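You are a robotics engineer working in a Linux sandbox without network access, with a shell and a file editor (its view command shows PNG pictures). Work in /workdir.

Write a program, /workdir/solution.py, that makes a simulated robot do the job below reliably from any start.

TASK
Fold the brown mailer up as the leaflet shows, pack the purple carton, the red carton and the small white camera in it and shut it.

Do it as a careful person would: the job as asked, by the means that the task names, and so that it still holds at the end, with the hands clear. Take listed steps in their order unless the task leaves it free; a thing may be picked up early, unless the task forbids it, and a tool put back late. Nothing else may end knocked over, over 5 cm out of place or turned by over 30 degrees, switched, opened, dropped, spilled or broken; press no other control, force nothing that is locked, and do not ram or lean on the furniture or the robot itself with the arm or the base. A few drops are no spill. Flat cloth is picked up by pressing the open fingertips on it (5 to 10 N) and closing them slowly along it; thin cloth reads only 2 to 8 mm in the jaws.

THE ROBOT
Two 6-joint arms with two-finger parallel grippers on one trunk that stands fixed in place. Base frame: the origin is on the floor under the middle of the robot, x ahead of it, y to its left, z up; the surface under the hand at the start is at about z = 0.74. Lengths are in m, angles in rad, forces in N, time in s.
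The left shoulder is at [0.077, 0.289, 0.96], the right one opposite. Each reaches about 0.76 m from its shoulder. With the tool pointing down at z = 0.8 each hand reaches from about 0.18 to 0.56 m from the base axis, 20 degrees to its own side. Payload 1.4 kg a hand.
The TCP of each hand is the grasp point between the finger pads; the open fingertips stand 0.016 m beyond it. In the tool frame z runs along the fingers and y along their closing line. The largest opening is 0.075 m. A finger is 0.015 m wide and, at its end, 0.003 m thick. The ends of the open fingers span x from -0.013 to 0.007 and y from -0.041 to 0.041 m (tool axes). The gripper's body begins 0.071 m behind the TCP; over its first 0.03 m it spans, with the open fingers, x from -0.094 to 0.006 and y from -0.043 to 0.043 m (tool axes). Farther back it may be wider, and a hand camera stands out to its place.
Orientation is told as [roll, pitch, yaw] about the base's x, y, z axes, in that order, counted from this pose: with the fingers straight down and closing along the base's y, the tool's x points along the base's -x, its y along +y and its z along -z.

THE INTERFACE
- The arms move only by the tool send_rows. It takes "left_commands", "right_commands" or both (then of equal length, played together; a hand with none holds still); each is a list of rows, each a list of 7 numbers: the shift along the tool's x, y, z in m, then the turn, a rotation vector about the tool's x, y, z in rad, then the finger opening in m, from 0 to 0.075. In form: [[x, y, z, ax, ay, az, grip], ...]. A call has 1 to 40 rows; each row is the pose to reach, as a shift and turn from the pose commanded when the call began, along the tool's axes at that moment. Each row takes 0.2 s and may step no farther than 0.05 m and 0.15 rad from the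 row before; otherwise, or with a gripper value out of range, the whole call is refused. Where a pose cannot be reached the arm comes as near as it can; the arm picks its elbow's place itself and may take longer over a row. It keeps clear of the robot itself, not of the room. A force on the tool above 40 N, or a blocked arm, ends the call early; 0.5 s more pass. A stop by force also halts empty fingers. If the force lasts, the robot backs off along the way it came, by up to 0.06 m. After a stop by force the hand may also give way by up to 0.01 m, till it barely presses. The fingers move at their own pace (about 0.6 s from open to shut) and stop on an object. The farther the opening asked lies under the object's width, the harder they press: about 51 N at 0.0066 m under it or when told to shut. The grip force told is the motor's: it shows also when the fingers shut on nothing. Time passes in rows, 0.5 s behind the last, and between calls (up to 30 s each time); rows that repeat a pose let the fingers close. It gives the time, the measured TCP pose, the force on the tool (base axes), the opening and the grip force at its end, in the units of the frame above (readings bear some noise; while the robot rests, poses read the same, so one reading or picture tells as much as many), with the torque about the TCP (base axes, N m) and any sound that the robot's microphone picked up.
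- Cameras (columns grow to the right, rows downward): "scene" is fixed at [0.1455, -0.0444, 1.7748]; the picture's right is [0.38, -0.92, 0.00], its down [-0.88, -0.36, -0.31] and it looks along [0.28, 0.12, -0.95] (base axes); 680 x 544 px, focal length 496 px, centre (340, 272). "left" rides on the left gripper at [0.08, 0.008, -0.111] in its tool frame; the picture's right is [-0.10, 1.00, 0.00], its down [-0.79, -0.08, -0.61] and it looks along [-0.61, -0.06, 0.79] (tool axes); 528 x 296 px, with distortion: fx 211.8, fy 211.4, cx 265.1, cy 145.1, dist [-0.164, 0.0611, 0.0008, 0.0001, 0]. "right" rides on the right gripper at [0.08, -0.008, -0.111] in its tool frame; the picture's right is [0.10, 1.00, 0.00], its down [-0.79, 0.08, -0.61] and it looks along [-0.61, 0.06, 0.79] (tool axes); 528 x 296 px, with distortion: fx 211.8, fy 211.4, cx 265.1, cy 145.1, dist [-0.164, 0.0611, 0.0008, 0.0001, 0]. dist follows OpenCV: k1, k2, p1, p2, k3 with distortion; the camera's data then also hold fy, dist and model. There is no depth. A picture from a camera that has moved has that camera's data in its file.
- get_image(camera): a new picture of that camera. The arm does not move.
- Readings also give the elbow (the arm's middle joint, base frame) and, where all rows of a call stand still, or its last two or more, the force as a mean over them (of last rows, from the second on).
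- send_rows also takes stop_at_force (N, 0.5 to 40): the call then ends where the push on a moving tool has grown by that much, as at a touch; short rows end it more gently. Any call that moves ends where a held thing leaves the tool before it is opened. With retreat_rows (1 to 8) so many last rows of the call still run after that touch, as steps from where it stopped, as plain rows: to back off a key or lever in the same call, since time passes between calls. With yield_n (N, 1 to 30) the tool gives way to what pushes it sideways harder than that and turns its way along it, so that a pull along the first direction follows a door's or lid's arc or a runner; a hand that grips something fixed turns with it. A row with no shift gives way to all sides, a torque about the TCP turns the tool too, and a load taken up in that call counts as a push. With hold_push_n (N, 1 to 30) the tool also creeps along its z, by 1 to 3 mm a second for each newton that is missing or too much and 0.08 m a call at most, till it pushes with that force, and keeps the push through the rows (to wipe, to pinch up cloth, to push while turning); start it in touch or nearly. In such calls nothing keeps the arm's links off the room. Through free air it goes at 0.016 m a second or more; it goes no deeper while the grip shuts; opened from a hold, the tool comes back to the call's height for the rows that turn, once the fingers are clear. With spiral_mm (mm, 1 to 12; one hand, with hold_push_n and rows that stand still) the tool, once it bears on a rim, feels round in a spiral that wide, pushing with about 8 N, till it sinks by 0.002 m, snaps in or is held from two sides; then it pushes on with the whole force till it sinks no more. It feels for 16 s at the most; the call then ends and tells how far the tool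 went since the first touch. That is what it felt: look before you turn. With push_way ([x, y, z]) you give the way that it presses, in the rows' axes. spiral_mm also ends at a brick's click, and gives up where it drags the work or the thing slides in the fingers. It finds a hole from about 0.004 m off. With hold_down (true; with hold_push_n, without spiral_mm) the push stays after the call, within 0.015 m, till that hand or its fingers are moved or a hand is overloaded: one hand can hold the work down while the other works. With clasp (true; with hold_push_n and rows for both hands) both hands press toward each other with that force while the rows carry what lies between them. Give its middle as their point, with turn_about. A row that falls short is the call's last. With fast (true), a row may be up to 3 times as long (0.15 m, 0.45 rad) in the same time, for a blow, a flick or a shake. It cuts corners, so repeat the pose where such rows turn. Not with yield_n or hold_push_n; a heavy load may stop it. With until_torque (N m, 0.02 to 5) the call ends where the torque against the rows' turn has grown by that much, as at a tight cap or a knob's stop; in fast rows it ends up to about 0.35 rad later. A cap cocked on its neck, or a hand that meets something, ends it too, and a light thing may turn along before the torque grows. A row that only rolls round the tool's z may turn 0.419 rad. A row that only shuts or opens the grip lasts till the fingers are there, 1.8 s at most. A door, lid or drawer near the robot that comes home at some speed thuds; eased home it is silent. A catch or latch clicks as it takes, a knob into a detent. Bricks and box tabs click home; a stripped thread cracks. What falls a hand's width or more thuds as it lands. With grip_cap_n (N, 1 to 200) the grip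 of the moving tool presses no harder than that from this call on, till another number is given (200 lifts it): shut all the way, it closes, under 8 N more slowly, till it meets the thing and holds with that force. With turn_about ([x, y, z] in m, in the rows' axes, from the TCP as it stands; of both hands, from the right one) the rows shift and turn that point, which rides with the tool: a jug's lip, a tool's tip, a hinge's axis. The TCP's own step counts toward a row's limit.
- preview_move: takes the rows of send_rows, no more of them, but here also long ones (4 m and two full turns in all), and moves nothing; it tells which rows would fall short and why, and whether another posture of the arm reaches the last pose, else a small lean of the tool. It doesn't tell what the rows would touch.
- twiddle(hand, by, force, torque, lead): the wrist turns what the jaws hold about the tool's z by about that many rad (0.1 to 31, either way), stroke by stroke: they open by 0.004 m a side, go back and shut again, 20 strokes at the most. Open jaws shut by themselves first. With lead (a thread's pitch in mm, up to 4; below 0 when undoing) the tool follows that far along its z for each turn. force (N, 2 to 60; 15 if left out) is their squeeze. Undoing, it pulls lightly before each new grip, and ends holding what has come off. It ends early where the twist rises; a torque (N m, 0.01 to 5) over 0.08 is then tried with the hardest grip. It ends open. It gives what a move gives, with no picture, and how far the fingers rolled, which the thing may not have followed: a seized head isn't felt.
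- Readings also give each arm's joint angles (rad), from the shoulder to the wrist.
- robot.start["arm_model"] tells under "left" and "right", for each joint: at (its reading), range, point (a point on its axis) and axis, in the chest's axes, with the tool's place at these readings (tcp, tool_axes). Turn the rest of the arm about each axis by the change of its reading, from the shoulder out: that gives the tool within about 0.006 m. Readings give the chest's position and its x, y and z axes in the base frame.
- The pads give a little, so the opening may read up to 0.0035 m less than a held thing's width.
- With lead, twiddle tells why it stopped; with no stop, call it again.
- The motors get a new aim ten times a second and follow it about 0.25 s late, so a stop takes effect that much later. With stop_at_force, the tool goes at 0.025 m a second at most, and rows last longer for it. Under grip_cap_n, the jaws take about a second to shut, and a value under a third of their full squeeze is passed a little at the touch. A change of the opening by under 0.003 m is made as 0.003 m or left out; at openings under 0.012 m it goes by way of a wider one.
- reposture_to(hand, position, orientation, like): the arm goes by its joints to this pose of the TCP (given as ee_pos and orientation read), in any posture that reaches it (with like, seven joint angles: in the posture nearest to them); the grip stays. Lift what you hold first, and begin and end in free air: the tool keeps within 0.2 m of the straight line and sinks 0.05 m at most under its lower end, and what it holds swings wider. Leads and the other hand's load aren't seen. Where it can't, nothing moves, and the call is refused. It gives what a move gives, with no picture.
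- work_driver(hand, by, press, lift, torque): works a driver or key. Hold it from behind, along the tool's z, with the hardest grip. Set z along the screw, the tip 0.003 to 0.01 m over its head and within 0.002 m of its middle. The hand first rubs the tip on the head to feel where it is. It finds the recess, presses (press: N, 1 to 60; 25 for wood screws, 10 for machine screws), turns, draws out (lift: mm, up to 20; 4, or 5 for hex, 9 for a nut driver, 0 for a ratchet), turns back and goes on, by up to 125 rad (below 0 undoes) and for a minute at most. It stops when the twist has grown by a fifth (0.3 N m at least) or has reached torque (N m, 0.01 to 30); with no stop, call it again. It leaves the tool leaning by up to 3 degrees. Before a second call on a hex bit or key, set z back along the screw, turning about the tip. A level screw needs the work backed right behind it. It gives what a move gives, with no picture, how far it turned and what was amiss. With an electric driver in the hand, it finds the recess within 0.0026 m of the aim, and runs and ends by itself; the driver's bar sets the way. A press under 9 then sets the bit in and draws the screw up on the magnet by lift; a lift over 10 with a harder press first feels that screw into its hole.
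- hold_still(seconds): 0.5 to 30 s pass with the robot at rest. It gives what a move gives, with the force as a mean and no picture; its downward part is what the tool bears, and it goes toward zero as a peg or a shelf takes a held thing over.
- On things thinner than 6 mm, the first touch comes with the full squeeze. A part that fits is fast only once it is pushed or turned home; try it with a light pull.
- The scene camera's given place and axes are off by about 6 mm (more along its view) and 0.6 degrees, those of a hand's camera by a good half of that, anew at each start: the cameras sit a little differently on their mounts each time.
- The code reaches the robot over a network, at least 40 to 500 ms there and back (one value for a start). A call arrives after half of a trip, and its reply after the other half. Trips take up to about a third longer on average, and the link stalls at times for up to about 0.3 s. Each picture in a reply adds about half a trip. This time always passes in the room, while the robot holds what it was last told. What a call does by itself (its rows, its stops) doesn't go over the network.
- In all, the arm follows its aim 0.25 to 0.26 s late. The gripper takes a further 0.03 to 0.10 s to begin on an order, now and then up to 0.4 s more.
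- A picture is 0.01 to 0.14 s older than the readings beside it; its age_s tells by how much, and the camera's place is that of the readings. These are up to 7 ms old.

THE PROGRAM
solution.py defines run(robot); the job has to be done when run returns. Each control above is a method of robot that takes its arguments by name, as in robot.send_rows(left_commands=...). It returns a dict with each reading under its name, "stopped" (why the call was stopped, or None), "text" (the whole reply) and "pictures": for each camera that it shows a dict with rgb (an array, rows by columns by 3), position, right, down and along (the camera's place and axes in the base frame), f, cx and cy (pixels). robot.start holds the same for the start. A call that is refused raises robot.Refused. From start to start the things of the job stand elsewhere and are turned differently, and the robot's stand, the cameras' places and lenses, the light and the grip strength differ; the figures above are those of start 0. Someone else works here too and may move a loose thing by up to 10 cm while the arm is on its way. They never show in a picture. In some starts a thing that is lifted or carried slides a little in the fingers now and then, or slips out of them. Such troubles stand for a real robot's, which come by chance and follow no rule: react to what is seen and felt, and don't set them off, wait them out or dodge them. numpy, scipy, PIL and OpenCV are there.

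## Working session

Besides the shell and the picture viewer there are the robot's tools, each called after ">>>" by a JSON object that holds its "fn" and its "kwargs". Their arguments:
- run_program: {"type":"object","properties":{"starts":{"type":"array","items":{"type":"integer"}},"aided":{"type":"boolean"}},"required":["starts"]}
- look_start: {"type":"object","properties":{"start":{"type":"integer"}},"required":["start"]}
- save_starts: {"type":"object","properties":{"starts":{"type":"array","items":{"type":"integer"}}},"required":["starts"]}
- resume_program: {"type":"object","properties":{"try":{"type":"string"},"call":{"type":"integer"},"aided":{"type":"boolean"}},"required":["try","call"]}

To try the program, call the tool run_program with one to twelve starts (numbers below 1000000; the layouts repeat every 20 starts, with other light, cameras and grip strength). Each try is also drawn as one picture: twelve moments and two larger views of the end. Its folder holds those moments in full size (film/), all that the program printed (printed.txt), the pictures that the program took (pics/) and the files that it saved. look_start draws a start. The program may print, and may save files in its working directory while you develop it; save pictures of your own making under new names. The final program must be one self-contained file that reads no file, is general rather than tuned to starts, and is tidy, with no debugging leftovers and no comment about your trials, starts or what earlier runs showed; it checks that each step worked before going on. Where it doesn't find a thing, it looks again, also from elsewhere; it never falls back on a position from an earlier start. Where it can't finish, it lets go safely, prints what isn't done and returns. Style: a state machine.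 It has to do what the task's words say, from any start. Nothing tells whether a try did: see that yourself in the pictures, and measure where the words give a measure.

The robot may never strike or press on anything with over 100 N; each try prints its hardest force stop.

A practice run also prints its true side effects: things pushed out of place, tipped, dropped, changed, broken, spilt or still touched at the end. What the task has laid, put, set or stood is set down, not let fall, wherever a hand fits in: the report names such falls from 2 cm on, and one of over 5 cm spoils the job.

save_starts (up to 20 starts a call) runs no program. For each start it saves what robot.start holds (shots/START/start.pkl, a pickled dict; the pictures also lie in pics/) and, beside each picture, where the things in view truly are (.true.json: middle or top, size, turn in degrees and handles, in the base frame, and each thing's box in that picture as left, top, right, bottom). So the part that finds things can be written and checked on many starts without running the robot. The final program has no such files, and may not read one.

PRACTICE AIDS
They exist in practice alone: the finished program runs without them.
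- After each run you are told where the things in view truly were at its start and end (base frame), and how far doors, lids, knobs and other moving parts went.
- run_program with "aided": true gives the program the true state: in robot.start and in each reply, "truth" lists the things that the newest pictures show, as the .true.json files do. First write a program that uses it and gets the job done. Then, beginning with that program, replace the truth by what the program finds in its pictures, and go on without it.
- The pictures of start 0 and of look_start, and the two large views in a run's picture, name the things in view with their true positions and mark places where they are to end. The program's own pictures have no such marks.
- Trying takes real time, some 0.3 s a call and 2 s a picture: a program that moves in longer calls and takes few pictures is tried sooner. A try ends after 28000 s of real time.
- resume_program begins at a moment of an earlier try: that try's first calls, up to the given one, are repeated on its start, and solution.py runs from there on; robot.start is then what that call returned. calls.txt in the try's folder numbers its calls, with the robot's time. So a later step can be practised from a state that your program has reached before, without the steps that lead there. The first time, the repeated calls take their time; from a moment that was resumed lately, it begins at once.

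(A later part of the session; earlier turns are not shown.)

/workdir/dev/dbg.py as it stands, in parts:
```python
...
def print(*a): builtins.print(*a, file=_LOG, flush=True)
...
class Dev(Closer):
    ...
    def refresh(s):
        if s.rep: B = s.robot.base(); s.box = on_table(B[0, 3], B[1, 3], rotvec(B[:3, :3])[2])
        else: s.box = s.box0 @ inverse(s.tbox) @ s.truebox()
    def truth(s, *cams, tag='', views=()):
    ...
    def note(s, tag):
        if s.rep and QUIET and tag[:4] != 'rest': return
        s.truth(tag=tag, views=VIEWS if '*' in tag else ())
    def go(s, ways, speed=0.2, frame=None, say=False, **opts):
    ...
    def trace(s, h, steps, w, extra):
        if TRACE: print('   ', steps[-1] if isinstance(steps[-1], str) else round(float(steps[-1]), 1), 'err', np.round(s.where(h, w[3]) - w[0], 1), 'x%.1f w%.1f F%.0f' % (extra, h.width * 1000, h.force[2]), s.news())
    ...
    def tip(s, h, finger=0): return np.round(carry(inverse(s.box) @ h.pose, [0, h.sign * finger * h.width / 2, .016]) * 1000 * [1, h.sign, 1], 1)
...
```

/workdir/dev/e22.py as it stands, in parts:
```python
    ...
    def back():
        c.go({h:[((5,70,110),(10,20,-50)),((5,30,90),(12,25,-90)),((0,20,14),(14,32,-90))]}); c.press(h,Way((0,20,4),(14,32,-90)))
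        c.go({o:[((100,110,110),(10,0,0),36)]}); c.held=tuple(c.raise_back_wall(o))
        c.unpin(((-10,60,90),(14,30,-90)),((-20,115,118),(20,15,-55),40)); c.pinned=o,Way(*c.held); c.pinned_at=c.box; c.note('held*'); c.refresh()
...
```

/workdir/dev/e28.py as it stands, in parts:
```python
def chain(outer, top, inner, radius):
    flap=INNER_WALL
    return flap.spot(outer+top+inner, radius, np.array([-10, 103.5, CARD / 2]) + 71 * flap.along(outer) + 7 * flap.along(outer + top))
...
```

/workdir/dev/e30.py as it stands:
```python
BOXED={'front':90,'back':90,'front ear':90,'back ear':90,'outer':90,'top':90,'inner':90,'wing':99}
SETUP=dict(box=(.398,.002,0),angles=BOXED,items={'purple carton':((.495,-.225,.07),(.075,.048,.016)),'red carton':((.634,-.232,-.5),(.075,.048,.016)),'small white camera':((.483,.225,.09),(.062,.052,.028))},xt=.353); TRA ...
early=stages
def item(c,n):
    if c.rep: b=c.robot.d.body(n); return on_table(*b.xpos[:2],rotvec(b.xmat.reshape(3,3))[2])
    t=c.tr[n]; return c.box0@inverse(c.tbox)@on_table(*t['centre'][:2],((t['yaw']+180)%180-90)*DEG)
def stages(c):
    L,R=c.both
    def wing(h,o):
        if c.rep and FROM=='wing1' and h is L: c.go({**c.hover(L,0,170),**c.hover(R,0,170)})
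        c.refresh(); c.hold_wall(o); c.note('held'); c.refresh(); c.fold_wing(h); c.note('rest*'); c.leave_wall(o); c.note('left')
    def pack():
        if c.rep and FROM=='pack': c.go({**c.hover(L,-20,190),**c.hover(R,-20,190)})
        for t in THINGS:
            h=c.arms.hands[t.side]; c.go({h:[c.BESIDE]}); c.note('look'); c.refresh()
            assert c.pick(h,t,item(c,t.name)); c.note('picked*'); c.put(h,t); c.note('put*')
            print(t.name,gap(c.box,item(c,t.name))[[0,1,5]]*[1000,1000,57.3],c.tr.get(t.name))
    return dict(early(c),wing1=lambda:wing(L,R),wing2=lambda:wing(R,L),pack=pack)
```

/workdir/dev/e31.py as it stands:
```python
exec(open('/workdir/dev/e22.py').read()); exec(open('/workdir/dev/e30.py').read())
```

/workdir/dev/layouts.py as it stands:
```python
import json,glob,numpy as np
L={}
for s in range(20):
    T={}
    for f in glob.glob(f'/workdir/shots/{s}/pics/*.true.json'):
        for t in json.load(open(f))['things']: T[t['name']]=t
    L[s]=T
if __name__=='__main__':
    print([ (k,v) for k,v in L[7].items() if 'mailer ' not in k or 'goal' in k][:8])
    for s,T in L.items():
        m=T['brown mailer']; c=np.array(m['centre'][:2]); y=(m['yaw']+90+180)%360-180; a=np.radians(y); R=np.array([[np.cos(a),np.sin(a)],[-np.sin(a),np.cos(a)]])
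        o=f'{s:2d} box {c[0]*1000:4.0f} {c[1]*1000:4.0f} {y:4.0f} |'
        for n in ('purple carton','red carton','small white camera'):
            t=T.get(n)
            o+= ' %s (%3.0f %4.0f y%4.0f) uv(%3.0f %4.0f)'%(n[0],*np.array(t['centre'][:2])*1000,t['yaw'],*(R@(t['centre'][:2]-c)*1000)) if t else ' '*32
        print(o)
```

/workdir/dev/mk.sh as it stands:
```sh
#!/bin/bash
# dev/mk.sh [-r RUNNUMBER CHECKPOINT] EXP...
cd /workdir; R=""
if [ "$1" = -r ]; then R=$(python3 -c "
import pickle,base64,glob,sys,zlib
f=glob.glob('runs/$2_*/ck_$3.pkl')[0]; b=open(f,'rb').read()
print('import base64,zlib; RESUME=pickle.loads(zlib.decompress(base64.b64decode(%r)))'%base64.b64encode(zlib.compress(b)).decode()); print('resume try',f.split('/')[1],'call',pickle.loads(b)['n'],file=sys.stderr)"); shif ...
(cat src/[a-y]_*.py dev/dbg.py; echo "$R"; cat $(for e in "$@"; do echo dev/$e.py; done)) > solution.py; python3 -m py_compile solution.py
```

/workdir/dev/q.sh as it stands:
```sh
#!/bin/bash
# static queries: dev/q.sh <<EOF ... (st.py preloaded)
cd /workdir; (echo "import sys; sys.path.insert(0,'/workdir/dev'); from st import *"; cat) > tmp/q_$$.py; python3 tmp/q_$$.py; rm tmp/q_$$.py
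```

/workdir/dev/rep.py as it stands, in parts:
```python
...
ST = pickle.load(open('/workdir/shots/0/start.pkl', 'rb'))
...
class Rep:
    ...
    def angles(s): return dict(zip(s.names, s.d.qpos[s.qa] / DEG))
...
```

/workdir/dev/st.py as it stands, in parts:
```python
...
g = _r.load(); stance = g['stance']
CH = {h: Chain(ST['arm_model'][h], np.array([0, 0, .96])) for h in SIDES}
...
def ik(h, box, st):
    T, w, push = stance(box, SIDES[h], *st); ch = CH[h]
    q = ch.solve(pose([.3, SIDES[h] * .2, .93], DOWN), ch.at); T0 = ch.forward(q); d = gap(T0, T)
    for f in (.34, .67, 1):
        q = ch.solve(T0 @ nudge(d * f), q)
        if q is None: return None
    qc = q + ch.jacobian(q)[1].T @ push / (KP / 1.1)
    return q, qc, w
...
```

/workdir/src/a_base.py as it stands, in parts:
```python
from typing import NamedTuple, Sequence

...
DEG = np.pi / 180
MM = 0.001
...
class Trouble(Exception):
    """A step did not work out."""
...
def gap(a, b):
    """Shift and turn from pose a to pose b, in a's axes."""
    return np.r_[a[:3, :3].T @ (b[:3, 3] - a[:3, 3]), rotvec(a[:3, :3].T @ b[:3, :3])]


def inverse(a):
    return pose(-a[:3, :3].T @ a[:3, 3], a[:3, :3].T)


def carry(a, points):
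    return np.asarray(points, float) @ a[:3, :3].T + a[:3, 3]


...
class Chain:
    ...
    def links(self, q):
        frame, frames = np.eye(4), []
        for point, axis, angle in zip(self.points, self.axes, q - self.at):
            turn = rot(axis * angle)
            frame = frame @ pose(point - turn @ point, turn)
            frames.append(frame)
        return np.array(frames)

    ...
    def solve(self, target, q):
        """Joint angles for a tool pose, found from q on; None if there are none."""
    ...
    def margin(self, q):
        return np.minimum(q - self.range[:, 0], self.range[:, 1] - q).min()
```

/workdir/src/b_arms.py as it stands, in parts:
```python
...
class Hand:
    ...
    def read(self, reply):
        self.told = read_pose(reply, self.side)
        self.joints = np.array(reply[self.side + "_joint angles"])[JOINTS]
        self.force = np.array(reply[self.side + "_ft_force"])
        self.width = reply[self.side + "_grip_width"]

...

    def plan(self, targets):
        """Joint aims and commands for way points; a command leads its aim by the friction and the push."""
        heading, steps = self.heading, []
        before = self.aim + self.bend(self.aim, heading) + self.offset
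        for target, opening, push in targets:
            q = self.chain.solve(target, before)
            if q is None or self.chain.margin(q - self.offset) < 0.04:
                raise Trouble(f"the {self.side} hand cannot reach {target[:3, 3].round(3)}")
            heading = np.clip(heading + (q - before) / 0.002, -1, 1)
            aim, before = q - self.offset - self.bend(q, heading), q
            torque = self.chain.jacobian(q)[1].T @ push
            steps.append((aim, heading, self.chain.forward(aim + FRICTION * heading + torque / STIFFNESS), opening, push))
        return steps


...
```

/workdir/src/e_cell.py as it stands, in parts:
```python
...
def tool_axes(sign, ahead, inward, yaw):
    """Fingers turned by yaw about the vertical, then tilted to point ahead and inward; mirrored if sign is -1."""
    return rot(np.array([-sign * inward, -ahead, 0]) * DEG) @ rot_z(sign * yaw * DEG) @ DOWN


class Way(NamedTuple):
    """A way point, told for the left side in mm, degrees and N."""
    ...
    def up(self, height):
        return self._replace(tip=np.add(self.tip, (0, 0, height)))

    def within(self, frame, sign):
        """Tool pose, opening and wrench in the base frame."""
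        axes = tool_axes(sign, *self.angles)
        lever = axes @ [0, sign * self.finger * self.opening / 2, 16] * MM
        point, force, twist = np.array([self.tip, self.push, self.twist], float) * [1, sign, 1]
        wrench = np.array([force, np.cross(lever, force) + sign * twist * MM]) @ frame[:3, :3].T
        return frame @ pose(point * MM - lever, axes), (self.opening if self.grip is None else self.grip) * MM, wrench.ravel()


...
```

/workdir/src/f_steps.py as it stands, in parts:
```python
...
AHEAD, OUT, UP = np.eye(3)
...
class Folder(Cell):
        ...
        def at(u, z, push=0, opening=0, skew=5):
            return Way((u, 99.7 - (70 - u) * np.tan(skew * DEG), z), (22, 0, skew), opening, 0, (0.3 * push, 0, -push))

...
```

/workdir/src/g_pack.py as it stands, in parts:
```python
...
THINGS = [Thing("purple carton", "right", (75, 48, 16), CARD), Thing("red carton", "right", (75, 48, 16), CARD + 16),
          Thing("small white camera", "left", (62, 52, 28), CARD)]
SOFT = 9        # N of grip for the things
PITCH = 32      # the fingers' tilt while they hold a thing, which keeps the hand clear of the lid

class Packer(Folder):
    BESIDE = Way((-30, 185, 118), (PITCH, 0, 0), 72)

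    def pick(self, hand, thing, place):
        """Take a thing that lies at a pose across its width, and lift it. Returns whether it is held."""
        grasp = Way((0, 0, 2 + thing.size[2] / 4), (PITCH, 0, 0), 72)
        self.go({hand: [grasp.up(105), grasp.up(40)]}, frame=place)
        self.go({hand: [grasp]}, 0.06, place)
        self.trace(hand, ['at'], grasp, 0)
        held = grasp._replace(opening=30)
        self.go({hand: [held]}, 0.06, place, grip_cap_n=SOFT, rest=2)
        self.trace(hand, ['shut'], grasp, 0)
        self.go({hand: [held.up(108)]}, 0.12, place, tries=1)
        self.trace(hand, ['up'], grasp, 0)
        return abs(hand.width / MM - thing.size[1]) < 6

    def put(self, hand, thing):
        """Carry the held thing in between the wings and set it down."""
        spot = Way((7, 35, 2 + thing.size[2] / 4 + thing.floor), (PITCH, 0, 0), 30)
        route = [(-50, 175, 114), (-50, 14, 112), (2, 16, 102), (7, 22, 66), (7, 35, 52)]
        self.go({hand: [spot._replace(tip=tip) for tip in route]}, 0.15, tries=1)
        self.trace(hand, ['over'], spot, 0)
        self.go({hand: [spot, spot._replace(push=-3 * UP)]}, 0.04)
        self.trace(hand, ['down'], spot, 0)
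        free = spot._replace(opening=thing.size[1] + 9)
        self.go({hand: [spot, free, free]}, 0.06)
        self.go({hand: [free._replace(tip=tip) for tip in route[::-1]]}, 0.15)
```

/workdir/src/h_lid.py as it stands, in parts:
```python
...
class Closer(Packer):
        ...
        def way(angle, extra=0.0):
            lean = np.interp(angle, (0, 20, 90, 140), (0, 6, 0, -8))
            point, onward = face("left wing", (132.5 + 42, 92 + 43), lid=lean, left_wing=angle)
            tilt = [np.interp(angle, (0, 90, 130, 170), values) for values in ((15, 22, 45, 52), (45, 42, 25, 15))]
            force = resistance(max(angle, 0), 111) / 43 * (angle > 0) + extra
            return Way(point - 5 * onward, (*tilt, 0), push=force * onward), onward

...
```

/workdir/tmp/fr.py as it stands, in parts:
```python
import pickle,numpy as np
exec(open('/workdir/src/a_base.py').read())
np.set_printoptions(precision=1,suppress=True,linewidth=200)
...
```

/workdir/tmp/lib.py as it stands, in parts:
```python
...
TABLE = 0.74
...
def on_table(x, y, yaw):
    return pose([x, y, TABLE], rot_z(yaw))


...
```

>>> {"fn": "resume_program", "kwargs": {"try": "057_start11", "call": 362, "aided": true}}

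```text
start 11: the program ran to its end; ended at 484 s after 28 calls; force stops 0; side effects: none; picture: runs/058_start11/film.png
truly, at the start (base frame, m): brown mailer middle [0.369, 0.002, 0.741], turned -92.0 degrees; purple carton middle [0.495, -0.225, 0.748], turned -86.0 degrees; brown mailer inside top [0.373, 0.002, 0.743], turned -92.0 degrees; red carton middle [0.634, -0.232, 0.748], turned -119.0 degrees; small white camera middle [0.483, 0.225, 0.754], turned -85.0 degrees; brown mailer right wall top middle [0.363, -0.176, 0.741], turned to 0.0 degrees (shut 90.0, open 0.0); brown mailer right inner wall middle [0.362, -0.214, 0.741], turned to 0.0 degrees (shut 90.0, open 0.0); brown mailer left front ear middle [0.277, 0.133, 0.741], turned to -0.0 degrees (shut 90.0, open 0.0); brown mailer right outer wall middle [0.364, -0.137, 0.741], turned to 0.0 degrees (shut 90.0, open 0.0); brown mailer left outer wall middle [0.373, 0.141, 0.741], turned to 0.0 degrees (shut 90.0, open 0.0); brown mailer left wall top middle [0.375, 0.18, 0.741], turned to 0.0 degrees (shut 90.0, open 0.0); brown mailer left inner wall middle [0.376, 0.218, 0.741], turned to 0.0 degrees (shut 90.0, open 0.0); brown mailer right front ear middle [0.269, -0.122, 0.741], turned to -0.0 degrees (shut 90.0, open 0.0); brown mailer right back ear middle [0.46, -0.129, 0.741], turned to 0.0 degrees (shut 90.0, open 0.0); brown mailer front wall middle [0.272, 0.005, 0.741], turned to 0.0 degrees (shut 90.0, open 0.0); travel bottle middle [0.495, -0.32, 0.782], turned -115.0 degrees
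truly, at the end (base frame, m): brown mailer middle [0.397, 0.004, 0.741], turned -90.0 degrees; purple carton middle [0.404, -0.034, 0.751], turned -90.0 degrees; red carton middle [0.693, -0.189, 0.748], turned -119.0 degrees; small white camera middle [0.486, 0.224, 0.754], turned -88.0 degrees; brown mailer left wall top middle [0.397, 0.104, 0.813], turned to 89.1 degrees (shut 90.0, open 0.0); brown mailer left lid wing middle [0.44, 0.092, 0.875], turned to 99.2 degrees (shut 90.0, open 0.0); brown mailer left outer wall middle [0.397, 0.108, 0.777], turned to 89.6 degrees (shut 90.0, open 0.0); brown mailer left front ear middle [0.364, 0.104, 0.775], turned to 89.8 degrees (shut 90.0, open 0.0); brown mailer left inner wall middle [0.397, 0.1, 0.778], turned to 90.3 degrees (shut 90.0, open 0.0); brown mailer left back ear middle [0.431, 0.104, 0.776], turned to 89.8 degrees (shut 90.0, open 0.0); travel bottle middle [0.553, -0.32, 0.782], turned -90.0 degrees; bottle caddy middle [0.64, -0.36, 0.756], turned -90.0 degrees; travel bottle middle [0.495, -0.32, 0.782], turned -115.0 degrees; brown mailer lid middle [0.466, 0.004, 0.872], turned to -5.3 degrees (shut 90.0, open 0.0); brown mailer front wall middle [0.336, 0.004, 0.777], turned to 90.6 degrees (shut 90.0, open 0.0); travel bottle middle [0.553, -0.378, 0.782], turned -115.0 degrees
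truly, parts that move: brown mailer right wall top turns from 90 (shut) to 0 (open) degrees: 0 at the start, 0 to 89.3 on the way, 87.7 at the end; brown mailer right inner wall turns from 90 (shut) to 0 (open) degrees: 0 at the start, 0 to 91.7 on the way, 91.7 at the end; brown mailer left front ear turns from 90 (shut) to 0 (open) degrees: -0 at the start, -0 to 89.8 on the way, 89.8 at the end; brown mailer right outer wall turns from 90 (shut) to 0 (open) degrees: 0 at the start, 0 to 90.3 on the way, 89.6 at the end; brown mailer left outer wall turns from 90 (shut) to 0 (open) degrees: 0 at the start, 0 to 90.3 on the way, 89.6 at the end; brown mailer left wall top turns from 90 (shut) to 0 (open) degrees: 0 at the start, 0 to 90.3 on the way, 89.1 at the end; brown mailer left inner wall turns from 90 (shut) to 0 (open) degrees: 0 at the start, 0 to 90.3 on the way, 90.3 at the end; brown mailer right front ear turns from 90 (shut) to 0 (open) degrees: -0 at the start, -0 to 89.6 on the way, 89.6 at the end
```

```bash
cd /workdir; cut -c1-260 $(ls -d runs/* | tail -1)/out.txt; python3 dev/mont.py last 1.0 2 - scene:-1, left:-1, right:-4,-2
```

```text
-- pack
look    box [0.397, 0.004, 0.741] -90.0 0 
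    at err [ 95.1 228.4  -1.8] x0.0 w71.7 F1 top=89 box=0.397,0.004,-90.0
    shut err [ 95.6 229.3  -1.8] x0.0 w47.1 F2 
    up err [ 95.6 229.4 105.6] x0.0 w47.1 F-2 top=88 rW=99
picked*    box [0.397, 0.004, 0.741] -90.0 0 
    over err [-2.8  1.2 40. ] x0.0 w47.1 F-1 top=89 back=89 rW=95 lid=-5
    down err [-4.2  1.6 -0.3] x0.0 w47.1 F7 top=88 rW=94
put*    box [0.397, 0.004, 0.741] -90.0 0 rlid wing=89
purple carton [  7. -38.   0.] {'name': 'purple carton', 'centre': [0.404, -0.034, 0.751], 'size': [0.048, 0.075, 0.016], 'yaw': -90.0, 'tilt': 0, 'foot_top_z': [0.743, 0.759]}
look    box [0.397, 0.004, 0.741] -90.0 0 
    at err [235.3 236.   -1.7] x0.0 w72.0 F1 top=89
    shut err [237.6 236.4  -0.5] x0.0 w30.0 F2 
    up err [235.  238.1 104.8] x0.0 w29.7 F-2 
FAILED
```

View /workdir/tmp/a.png

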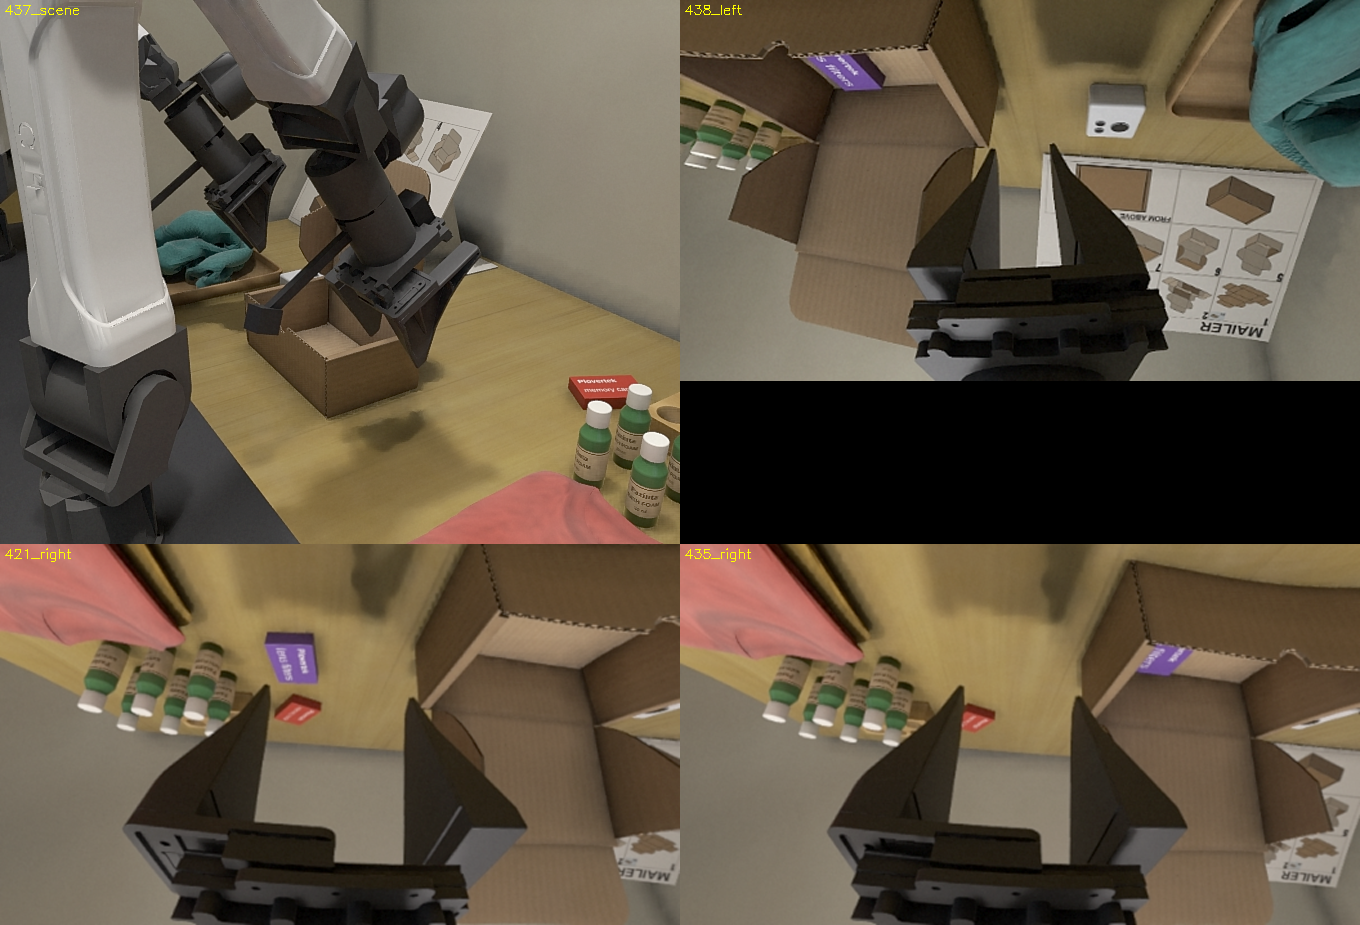

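```bash
cd /workdir
python3 - <<'E'
p='/workdir/src/g_pack.py'; s=open(p).read()
s=s[:s.index("class Packer")]+'''BESIDE = Way((-30, 185, 118), (PITCH, 0, 0), 72)
STAGE = (60, 190)       # where a thing is laid down for a better grasp
LENS = np.array([0.088, 0, -0.121])


class Packer(Folder):
    def choose_grasp(self, hand, thing, place):
        """The best reachable grasp that keeps the hand's camera between the mailer and the clutter, and whether it suits packing."""
        options = product((0, 8, -8, 16, -16, 24, -24), (PITCH, PITCH + 6, PITCH + 12, PITCH + 18), (0, -18))
        for skew, pitch, shift in sorted(options, key=lambda o: abs(o[0]) / 8 + (o[1] - PITCH) / 7 - o[2] / 6):
            turn = skew * DEG
            grasp = Way((shift, 0, 2 + thing.size[2] / 4), (pitch * np.cos(turn), -pitch * np.sin(turn), skew), 72)
            target = grasp.within(place, hand.sign)[0]
            lens = carry(target, LENS)
            u, v, _ = carry(inverse(self.box), lens) / MM
            if hand.sign * (lens[1] - self.lane) < 0.25 and (hand.sign * v > 128 or u > 100) and hand.reaches(target):
                return grasp, abs(skew) <= 8 and pitch <= PITCH + 6 and not shift
        raise Trouble(f"the {thing.name} lies out of reach")

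    def take(self, hand, thing):
        """Pick a thing up, with a second look from just above it. Returns the grasp and whether it suits packing, if it holds."""
        place = self.find(hand, thing)
        for _ in range(4):
            grasp, suits = self.choose_grasp(hand, thing, place)
            self.go({hand: [grasp.up(108)]}, frame=place)
            self.go({hand: [grasp.up(55)._replace(tip=np.add(grasp.tip, (-12, 0, 55)))]}, frame=place)
            before, place = place, self.find(hand, thing)
            if np.linalg.norm(gap(before, place)[:3]) < 0.012:
                break
            self.go({hand: [grasp.up(108)]}, frame=before)
        self.go({hand: [grasp.up(32), grasp]}, 0.07, place)
        self.trace(hand, ['at'], grasp, 0)
        held = grasp._replace(opening=30)
        self.go({hand: [held]}, 0.06, place, grip_cap_n=SOFT, rest=2)
        self.trace(hand, ['shut'], grasp, 0)
        self.go({hand: [held.up(108 if suits else 30)]}, 0.12, place, tries=1)
        return (held, suits) if self.holds(hand, thing) else (None, False)

    @staticmethod
    def holds(hand, thing):
        return -5 < hand.width / MM - thing.size[1] < 14

    def set_down(self, hand, spot, opening):
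        self.go({hand: [spot, spot._replace(push=-3 * UP)]}, 0.04)
        self.trace(hand, ['down'], spot, 0)
        free = spot._replace(opening=opening)
        self.go({hand: [spot, free, free]}, 0.06)
        return free

    def lay_nearer(self, hand, held):
        spot = held._replace(tip=np.add(held.tip, (*STAGE, 0)))
        self.go({hand: [spot.up(30), spot.up(12)]}, 0.12, tries=1)
        self.go({hand: [self.set_down(hand, spot, 72).up(108)]})

    def put_in(self, hand, thing, held):
        """Carry the held thing in between the wings and set it down."""
        spot = held._replace(tip=(7, 32, held.tip[2] + thing.floor), angles=(np.hypot(*held.angles[:2]), 0, 0))
        route = [(-50, 175, 114), (-50, 14, 112), (2, 16, 102), (7, 20, 66), (7, 32, 52)]
        self.go({hand: [spot._replace(tip=tip) for tip in route]}, 0.15, tries=1)
        self.trace(hand, ['over'], spot, 0)
        free = self.set_down(hand, spot, thing.size[1] + 8)
        self.go({hand: [free._replace(tip=tip) for tip in route[::-1]]}, 0.15)

    def pack(self, thing):
        hand = self.arms.hands[thing.side]
        for _ in range(6):
            self.go({hand: [BESIDE]})
            held, suits = self.take(hand, thing)
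            print('held', held, suits)
            if suits:
                return self.put_in(hand, thing, held)
            if held:
                self.lay_nearer(hand, held)
'''
open(p,'w').write(s)
p='/workdir/src/a_base.py'; s=open(p).read()
s=s.replace("from typing","from itertools import product\nfrom typing"); open(p,'w').write(s)
p='/workdir/src/b_arms.py'; s=open(p).read()
s=s.replace("    def plan(self, targets):",'''    def reaches(self, target):
        q = self.chain.solve(target, self.aim)
        return q is not None and self.chain.margin(q - self.offset) > 0.08 and abs(q[2] - STRETCHED) > 0.3

    def plan(self, targets):''')
open(p,'w').write(s)
p='/workdir/dev/e30.py'; s=open(p).read()
a=s.index("        for t in THINGS:"); b=s.index("    return dict(")
s=s[:a]+"""        c.lane=c.box[1,3]
        def find(h,t):
            c.truth(h.side); p=item(c,t.name); print('  found',np.round(p[:2,3]*1000)); return p
        c.find=find
        for t in THINGS:
            c.refresh(); c.pack(t); c.note('put*')
            print(t.name,gap(c.box,item(c,t.name))[[0,1,5]]*[1000,1000,57.3],c.tr.get(t.name))
"""+s[b:]
open(p,'w').write(s)
E
dev/q.sh <<'E'
ch=CH['right']; print(ch.range)
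for q2 in (1,2,2.5,2.8,2.9,3,3.1):
    q=ch.at.copy(); q[2]=q2; L=ch.links(q); print(q2, np.linalg.norm(carry(L[3],ch.points[3])-carry(L[1],ch.points[1])))
for p in (32,38,44,50):
    for r in np.arange(.55,.8,.01):
        s=ik('right',on_table(.06+r,-.3,0),((0,0,6),(p,0,0)))
        if s is None: break
        last=r,s[0]
    print(p,last)
E
```

```text
[[-2.5831  3.0194]
 [-1.5359  2.0595]
 [ 0.0349  3.0543]
 [-1.5359  1.5359]
 [ 0.0349  3.1067]
 [-2.0595  2.0595]]
1 0.47941410033267495
2 0.3290907114402315
2.5 0.22058647497474262
2.8 0.14852751361603325
2.9 0.12372925968099599
3 0.09867238570517753
3.1 0.07347130580023029
32 (np.float64(0.6300000000000001), array([-0.0001,  1.3958,  0.4918,  0.6955,  1.5708, -0.    ]))
38 (np.float64(0.6500000000000001), array([-0.0001,  1.3571,  0.6169,  0.5043,  1.5708, -0.    ]))
44 (np.float64(0.6800000000000002), array([-0.0001,  1.4707,  0.4414,  0.4615,  1.5708, -0.    ]))
50 (np.float64(0.7000000000000002), array([-0.0001,  1.4777,  0.4929,  0.2983,  1.5708, -0.    ]))
```

```bash
cd /workdir; sed -i 's/ and abs(q\[2\] - STRETCHED) > 0.3/ and q[2] > 0.48      # the elbow is not yet straight/' src/b_arms.py; sed -i "s/((.634,-.232,-.5)/((.693,-.189,-.5)/" dev/e30.py; timeout 550 python3 dev/rep.py e31 0.002,x=.398 | sed 's/[LR]\(tip\|fin\)[+-]\/[a-z ]*\(carton\|camera\):[0-9]*//g; s/[lr][FB]E\/[a-z]*:[0-9]*//g; s/  */ /g' | cut -c1-200; dev/mk.sh -r 057 wing2 e22 e30
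```

```text
== 0.002,x=.398
-- pack
 box 398 2 z-0 yaw -0 | | 
 found [ 495. -224.]
 box 398 2 z-0 yaw -0 | | 
 found [ 496. -223.]
 at err [ 97.5 224.8 0.1] x0.0 w72.0 F4 box 398 2 z-0 yaw -0 | | !Rfin+~bottles=5
 shut err [ 97.4 224.9 -0.1] x0.0 w48.0 F4 box 398 2 z-0 yaw -0 | | 
held Way(tip=(0, 0, 6.0), angles=(np.float64(32.0), np.float64(-0.0), 0), opening=30, finger=0, push=(0, 0, 0), grip=None, twist=(0, 0, 0)) True
 over err [-1.4 0.7 41.7] x0.0 w48.0 F3 box 397 2 z-0 yaw -0 | | 
 down err [-2.5 1.7 -0.5] x0.0 w47.9 F8 box 397 2 z-0 yaw 0 | | base/purple carton:5 
put* box 397 2 z-0 yaw 0 | | base/purple carton:4 
purple carton [ 5.1841 -33.5313 0.2136] None
 box 397 2 z-0 yaw 0 | | 
 found [ 699. -185.]
TROUBLE the right hand cannot reach [ 0.688 -0.179 0.864] []resume try 057_start11 call 362
```

```bash
cd /workdir; python3 - <<'E'
p='/workdir/src/g_pack.py'; s=open(p).read()
s=s.replace('''            self.go({hand: [grasp.up(108)]}, frame=place)
            self.go({hand: [grasp.up(55)._replace(tip=np.add(grasp.tip, (-12, 0, 55)))]}, frame=place)
''','''            self.go({hand: [grasp.back(130), grasp.back(65)]}, frame=place)
''').replace("self.go({hand: [grasp.up(108)]}, frame=before)","self.go({hand: [grasp.back(130)]}, frame=before)").replace("[grasp.up(32), grasp]","[grasp.back(40), grasp]")
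s=s.replace("[held.up(108 if suits else 30)]","[held.back(12).up(20)] + suits * [held.back(100).up(20)]").replace("self.set_down(hand, spot, 72).up(108)","self.set_down(hand, spot, 72).back(30).up(90)")
open(p,'w').write(s)
p='/workdir/src/e_cell.py'; s=open(p).read()
s=s.replace("    def within(self",'''    def back(self, length):
        return self._replace(tip=self.tip - tool_axes(1, *self.angles)[:, 2] * length)

    def within(self''')
open(p,'w').write(s)
E
sed -i "s/print('held', held, suits)/print('held', held and np.round(held.angles), suits)/" src/g_pack.py
timeout 550 python3 dev/rep.py e31 0.002,x=.398 | sed 's/[LR]\(tip\|fin\)[+-]\/[a-z ]*\(carton\|camera\):[0-9]*//g; s/[lr][FB]E\/[a-z]*:[0-9]*//g; s/  */ /g' | cut -c1-200 | tail -22; dev/mk.sh -r 057 wing2 e22 e30
```

```text
put* box 397 2 z-0 yaw 0 | | base/purple carton:4 
purple carton [ 5.0128 -33.3967 0.2385] None
 box 397 2 z-0 yaw 0 | | 
 found [ 698. -185.]
 box 462 22 z20 yaw 32 | rwing=102[96..103] | Rfin-/rwing:3 Rcam/rwing:2 Rcam/rtop:10 Rbrk/rwing:1 Rj5/tuck:1
 found [ 699. -185.]
 at err [308.2 188.9 11.5] x0.0 w72.0 F4 box 493 -45 z103 yaw 50 | lid=0[-4..0] tuck=-1 lwing=87[87..96] rwing=95[95..124] | Rj5/tuck:3 Rbrk/rwing:3 Rcam/rtop:17 Rrail/rwing:5 Rj5/lwing:2
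 shut err [308.3 189. 11.5] x0.0 w47.8 F4 box 493 -45 z103 yaw 50 | | Rj5/lwing:1 Rcam/rtop:2 
held [50. -0. 0.] False
 down err [11. -5.6 24. ] x0.0 w47.8 F34 box 232 -139 z95 yaw 77 | lid=3 rwing=68[68..95] | Rj5/lwing:1 Rcam/rtop:2 Rj5/lid:1 Rj5/tuck:0 Rfin-/rwing:4 Rcam/front:5 Rj4/ltop:6 Rcam/rinner:25
 box 202 -153 z108 yaw 62 | lid=-0 lwing=83 rwing=80[67..80] | Rcam/front:3 Rfin-/rwing:3 Rj4/ltop:6 Rcam/rinner:25 Rcyl/louter:4 Rrail/lwing:0 Rbrk/linner:2 Rcyl/lwing:0
 found [ 464. -180.]
 box 245 -177 z105 yaw 78 | | Rbrk/linner:1 Rcyl/lwing:1
 found [ 464. -180.]
 at err [ 66.5 182.1 0.3] x0.0 w72.0 F4 box 245 -177 z105 yaw 78 | | 
 shut err [ 66.5 182. 0.1] x0.0 w47.9 F3 box 245 -177 z105 yaw 78 | | 
held [32. -0. 0.] True
 over err [ 1.1 0.7 27.4] x0.0 w47.9 F4 box 258 -98 z106 yaw 109 | front=92 | Rbrk/linner:2 Rcyl/lwing:0 Rrail/front:3 Rfin+/front:1 Rbrk/ltop:0 Rcam/back:2
 down err [-6.9 6. -9.6] x0.0 w47.9 F4 box 251 -102 z105 yaw 109 | | Rrail/front:1 Rcam/back:3 Rcyl/ltop:2
put* box 183 -179 z104 yaw 80 | lid=-2 | Rrail/front:4 Rcyl/ltop:1 Rcam/lid:7 Rbrk/ltop:1 Rbrk/lwing:1 back/shelf:10 base/shelf:3 Rbrk/linner:2 Rcyl/lwing:1
red carton [ 1.3846 -36.4969 -0.3144] None
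TROUBLE the left hand cannot reach [ 0.157 -0.021 0.877] []resume try 057_start11 call 362
```

```bash
cd /workdir; python3 - <<'E'
p='/workdir/src/g_pack.py'; s=open(p).read()
a=s.index("LENS ="); b=s.index("    def take(")
s=s[:a]+'''HULL = np.array([(88, 0, -121, 24), (-20, 0, -70, 62), (-80, 0, -70, 56), (-44, 0, -170, 40), (-44, 0, -240, 48)]) * MM    # balls


class Packer(Folder):
    def has_room(self, hand, target):
        """Whether the hand reaches a pose clear of the mailer, and with its camera over the lane that the blank took up."""
        balls = carry(target, HULL[:, :3])
        u, v, _ = carry(inverse(self.box), balls).T
        beside = np.hypot(np.maximum(np.abs(u) - 0.07, 0), np.maximum(np.abs(v) - 0.1, 0)) > HULL[:, 3]
        in_lane = hand.sign * (balls[0, 1] - self.lane) < 0.25 or balls[0, 2] > TABLE + 0.115
        return beside.all() and in_lane and hand.reaches(target)

    def choose_grasp(self, hand, thing, place):
        """The best grasp for which there is room, and whether it suits packing."""
        options = product((0, 8, -8, 16, -16, 24, -24), (PITCH, PITCH + 6, PITCH + 12, PITCH + 18), (0, -18))
        for skew, pitch, shift in sorted(options, key=lambda o: abs(o[0]) / 8 + (o[1] - PITCH) / 7 - o[2] / 6):
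            turn = skew * DEG
            grasp = Way((shift, 0, 2 + thing.size[2] / 4), (pitch * np.cos(turn), -pitch * np.sin(turn), skew), 72)
            if all(self.has_room(hand, way.within(place, hand.sign)[0]) for way in (grasp, grasp.back(65), grasp.back(90).up(30))):
                return grasp, abs(skew) <= 8 and pitch <= PITCH + 6 and not shift
        raise Trouble(f"there is no room to grasp the {thing.name}")

'''+s[b:]
s=s.replace("[grasp.back(130), grasp.back(65)]","[grasp.back(90).up(30), grasp.back(65)]").replace("[grasp.back(130)]","[grasp.back(90).up(30)]").replace("[held.back(12).up(20)] + suits * [held.back(100).up(20)]","[held.up(12)] + suits * [held.back(90).up(30)]")
s=s.replace("[spot.up(30), spot.up(12)]","[spot.up(12)]")
open(p,'w').write(s)
E
timeout 550 python3 dev/rep.py e31 0.002,x=.398 | sed 's/[LR]\(tip\|fin\)[+-]\/[a-z ]*\(carton\|camera\):[0-9]*//g; s/[lr][FB]E\/[a-z]*:[0-9]*//g; s/  */ /g' | cut -c1-200 | tail -22; dev/mk.sh -r 057 wing2 e22 e30
dev/q.sh <<'E'
from layouts import L
class R: start=ST
c=g['Packer'](R)
for s,T in L.items():
    y=T['brown mailer']['centre'][1]; c.box=on_table(.398,y,0); c.lane=y; o='%2d'%s
    for t in g['THINGS']:
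        e=T[t.name]; P=on_table(*e['centre'][:2],((e['yaw']+180)%180-90)*DEG)
        try: w,ok=c.choose_grasp(c.arms.hands[t.side],t,P); o+='  %5s p%2.0f s%3.0f d%3.0f'%(ok,np.hypot(*w.angles[:2]),w.angles[2],w.tip[0])
        except Exception as x: o+='  NONE               '
    print(o)
E
```

```text
 box 397 3 z-0 yaw 1 | | 
 found [ 458. -187.]
 box 396 3 z-0 yaw 1 | | 
 found [ 459. -186.]
 at err [ 60.9 188.5 0.3] x0.0 w72.0 F4 box 396 3 z-0 yaw 1 | | 
 shut err [ 60.9 188.4 0.1] x0.0 w48.0 F4 box 396 3 z-0 yaw 1 | | 
held [32. -0. 0.] True
 over err [-1.4 0.7 25.7] x0.0 w48.0 F3 box 396 3 z-0 yaw 1 | | 
 down err [-2.2 1.3 -0.2] x0.0 w48.0 F8 box 396 3 z-0 yaw 1 | | purple carton/red carton:3 base/purple carton:4
put* box 395 3 z-0 yaw 1 | | purple carton/red carton:3 base/purple carton:3 
red carton [ 5.0035 -33.5793 0.9648] None
 box 395 3 z-0 yaw 1 | | 
 found [505. 253.]
 box 395 3 z-0 yaw 1 | | 
 found [506. 254.]
 at err [115.4 248.9 0.5] x0.0 w72.0 F3 box 395 3 z-0 yaw 1 | | Lfin+/tray:3 !Ltip+~tray=1 !Lfin+~tray=0
 shut err [115.9 248.3 0.7] x0.0 w54.1 F3 box 395 3 z-0 yaw 1 | | !Lfin+~tray=1
held [32. -4. 8.] True
 over err [-1.3 0.7 38.7] x0.0 w52.1 F3 box 394 4 z-0 yaw 2 | | !Lfin+~tray=2 !Ltip+~tray=7
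 down err [-2.6 1.1 0.1] x0.0 w52.0 F8 box 394 4 z-0 yaw 2 | | base/small white camera:5
put* box 394 4 z-0 yaw 2 | | base/small white camera:4 
small white camera [ 3.8681 33.0863 -0.1364] None
 0   True p32 s  0 d  0   True p32 s  0 d  0   True p32 s  0 d  0
 1   True p32 s  0 d  0   True p32 s  8 d  0   True p32 s  8 d  0
 2   True p32 s  0 d  0   True p32 s  0 d  0   True p32 s  0 d  0
 3   True p32 s  0 d  0   True p32 s  0 d  0   True p32 s  0 d  0
 4   True p32 s  0 d  0   True p32 s  0 d  0   True p32 s  0 d  0
 5   True p32 s  0 d  0   True p32 s  0 d  0   True p32 s  0 d  0
 6   True p32 s  0 d  0   True p32 s  0 d  0   True p32 s  0 d  0
 7   True p32 s  0 d  0   True p32 s  0 d  0   True p32 s  0 d  0
 8   True p32 s  0 d  0  False p38 s-16 d  0   True p32 s  0 d  0
 9   True p32 s  0 d  0   True p32 s  0 d  0   True p32 s  0 d  0
10   True p32 s  0 d  0   True p32 s  0 d  0   True p32 s  0 d  0
11   True p32 s  0 d  0   True p32 s  0 d  0   True p32 s  0 d  0
12   True p32 s  0 d  0   True p32 s -8 d  0   True p32 s  0 d  0
13   True p32 s  0 d  0   True p32 s  0 d  0   True p32 s  0 d  0
14   True p32 s  0 d  0   True p32 s  0 d  0   True p32 s  0 d  0
15   True p32 s  0 d  0   True p32 s  0 d  0   True p32 s  0 d  0
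16   True p32 s  8 d  0   True p32 s  8 d  0   True p32 s  8 d  0
17   True p32 s  0 d  0   True p32 s  0 d  0  False p32 s 16 d  0
18   True p32 s  8 d  0  False p32 s 24 d  0  False p32 s 16 d  0
19   True p32 s  0 d  0   True p32 s  0 d  0  False p32 s 16 d  0resume try 057_start11 call 362
```

>>> {"fn": "resume_program", "kwargs": {"try": "057_start11", "call": 362, "aided": true}}

```text
start 11: the program ran to its end; ended at 516 s after 50 calls; force stops 0; side effects: none; picture: runs/059_start11/film.png
truly, at the start (base frame, m): brown mailer middle [0.369, 0.002, 0.741], turned -92.0 degrees; purple carton middle [0.495, -0.225, 0.748], turned -86.0 degrees; brown mailer inside top [0.373, 0.002, 0.743], turned -92.0 degrees; red carton middle [0.634, -0.232, 0.748], turned -119.0 degrees; small white camera middle [0.483, 0.225, 0.754], turned -85.0 degrees; brown mailer right wall top middle [0.363, -0.176, 0.741], turned to 0.0 degrees (shut 90.0, open 0.0); brown mailer right inner wall middle [0.362, -0.214, 0.741], turned to 0.0 degrees (shut 90.0, open 0.0); brown mailer left front ear middle [0.277, 0.133, 0.741], turned to -0.0 degrees (shut 90.0, open 0.0); brown mailer right outer wall middle [0.364, -0.137, 0.741], turned to 0.0 degrees (shut 90.0, open 0.0); brown mailer left outer wall middle [0.373, 0.141, 0.741], turned to 0.0 degrees (shut 90.0, open 0.0); brown mailer left wall top middle [0.375, 0.18, 0.741], turned to 0.0 degrees (shut 90.0, open 0.0); brown mailer left inner wall middle [0.376, 0.218, 0.741], turned to 0.0 degrees (shut 90.0, open 0.0); brown mailer right front ear middle [0.269, -0.122, 0.741], turned to -0.0 degrees (shut 90.0, open 0.0); brown mailer right back ear middle [0.46, -0.129, 0.741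], turned to 0.0 degrees (shut 90.0, open 0.0); brown mailer front wall middle [0.272, 0.005, 0.741], turned to 0.0 degrees (shut 90.0, open 0.0); travel bottle middle [0.495, -0.32, 0.782], turned -115.0 degrees
truly, at the end (base frame, m): brown mailer middle [0.397, 0.004, 0.741], turned -90.0 degrees; purple carton middle [0.4, -0.03, 0.751], turned -90.0 degrees; red carton middle [0.406, -0.029, 0.767], turned -90.0 degrees; small white camera middle [0.401, 0.04, 0.757], turned -90.0 degrees; brown mailer right wall top middle [0.397, -0.096, 0.813], turned to 87.7 degrees (shut 90.0, open 0.0); brown mailer left wall top middle [0.397, 0.104, 0.813], turned to 89.1 degrees (shut 90.0, open 0.0); brown mailer left front ear middle [0.363, 0.104, 0.775], turned to 89.8 degrees (shut 90.0, open 0.0); brown mailer right front ear middle [0.364, -0.096, 0.775], turned to 89.6 degrees (shut 90.0, open 0.0); brown mailer left outer wall middle [0.397, 0.108, 0.777], turned to 89.6 degrees (shut 90.0, open 0.0); brown mailer right outer wall middle [0.397, -0.1, 0.777], turned to 89.6 degrees (shut 90.0, open 0.0); brown mailer left inner wall middle [0.397, 0.1, 0.778], turned to 90.3 degrees (shut 90.0, open 0.0); brown mailer right inner wall middle [0.397, -0.092, 0.778], turned to 91.7 degrees (shut 90.0, open 0.0); brown mailer left lid wing middle [0.439, 0.096, 0.875], turned to 89.0 degrees (shut 90.0, open 0.0); brown mailer right lid wing middle [0.439, -0.087, 0.875], turned to 92.3 degrees (shut 90.0, open 0.0); brown mailer front wall middle [0.336, 0.004, 0.777], turned to 90.6 degrees (shut 90.0, open 0.0); brown mailer lid middle [0.466, 0.004, 0.872], turned to -5.3 degrees (shut 90.0, open 0.0)
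truly, parts that move: brown mailer right wall top turns from 90 (shut) to 0 (open) degrees: 0 at the start, 0 to 87.7 on the way, 87.7 at the end; brown mailer right inner wall turns from 90 (shut) to 0 (open) degrees: 0 at the start, 0 to 91.7 on the way, 91.7 at the end; brown mailer left front ear turns from 90 (shut) to 0 (open) degrees: -0 at the start, -0 to 89.8 on the way, 89.8 at the end; brown mailer right outer wall turns from 90 (shut) to 0 (open) degrees: 0 at the start, 0 to 89.6 on the way, 89.6 at the end; brown mailer left outer wall turns from 90 (shut) to 0 (open) degrees: 0 at the start, 0 to 89.6 on the way, 89.6 at the end; brown mailer left wall top turns from 90 (shut) to 0 (open) degrees: 0 at the start, 0 to 89.1 on the way, 89.1 at the end; brown mailer left inner wall turns from 90 (shut) to 0 (open) degrees: 0 at the start, 0 to 90.3 on the way, 90.3 at the end; brown mailer right front ear turns from 90 (shut) to 0 (open) degrees: -0 at the start, -0 to 89.6 on the way, 89.6 at the end
```

```bash
cd /workdir; cut -c1-200 $(ls -d runs/* | tail -1)/out.txt; python3 dev/mont.py last 1.0 2 - scene:-1, left:-1, right:-1,-3,-4,-5
```

```text
-- pack
  found [ 485. -221.]
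  found [ 485. -221.]
    at err [ 97.4 227.9  -1.6] x0.0 w71.7 F1 box=0.397,0.004,-90.0
    shut err [ 98.9 227.7  -1.7] x0.0 w46.8 F1 
held [32. -0.  0.] True
    over err [-2.7  1.5 40.3] x0.0 w46.8 F1 top=89 back=89 rW=98 lid=-5
    down err [-3.4  1.1  0.1] x0.0 w47.1 F8 top=88 rW=97
put*    box [0.397, 0.004, 0.741] -90.0 0 rlid wing=92
purple carton [  3. -34.   0.] {'name': 'purple carton', 'centre': [0.4, -0.03, 0.751], 'size': [0.048, 0.075, 0.016], 'yaw': -90.0, 'tilt': 0, 'foot_top_z': [0.743, 0.759]}
  found [ 624. -226.]
  found [ 671. -192.]
  found [ 683. -183.]
  found [ 683. -183.]
    at err [297.1 190.7   4. ] x0.0 w72.0 F2 top=89
    shut err [296.9 191.4   2.9] x0.0 w56.7 F1 
held [38.  5. -8.] True
    over err [-1.8  1.5 24.3] x0.0 w47.1 F1 rW=92
    down err [-2.8  0.3  1. ] x0.0 w47.1 F7 
put*    box [0.397, 0.004, 0.741] -90.0 0 
red carton [  9. -33.   0.] {'name': 'red carton', 'centre': [0.406, -0.029, 0.767], 'size': [0.048, 0.075, 0.016], 'yaw': -90.0, 'tilt': 0, 'foot_top_z': [0.759, 0.775]}
  found [471. 228.]
  found [471. 228.]
    at err [ 87.4 221.9  -3.2] x0.0 w71.7 F1 
    shut err [ 91.  220.8  -3.3] x0.0 w51.9 F1 
held [32. -0.  0.] True
    over err [-3.9  4.6 32. ] x0.0 w51.9 F1 top=88 lW=93
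    down err [-3.9  2.1 -1.9] x0.0 w51.9 F8 lW=92
put*    box [0.397, 0.004, 0.741] -90.0 0 llid wing=89
small white camera [ 4. 36.  0.] {'name': 'small white camera', 'centre': [0.401, 0.04, 0.757], 'size': [0.052, 0.062, 0.028], 'yaw': -90.0, 'tilt': 0, 'foot_top_z': [0.743, 0.771]}
CK pack 412 t=516
```

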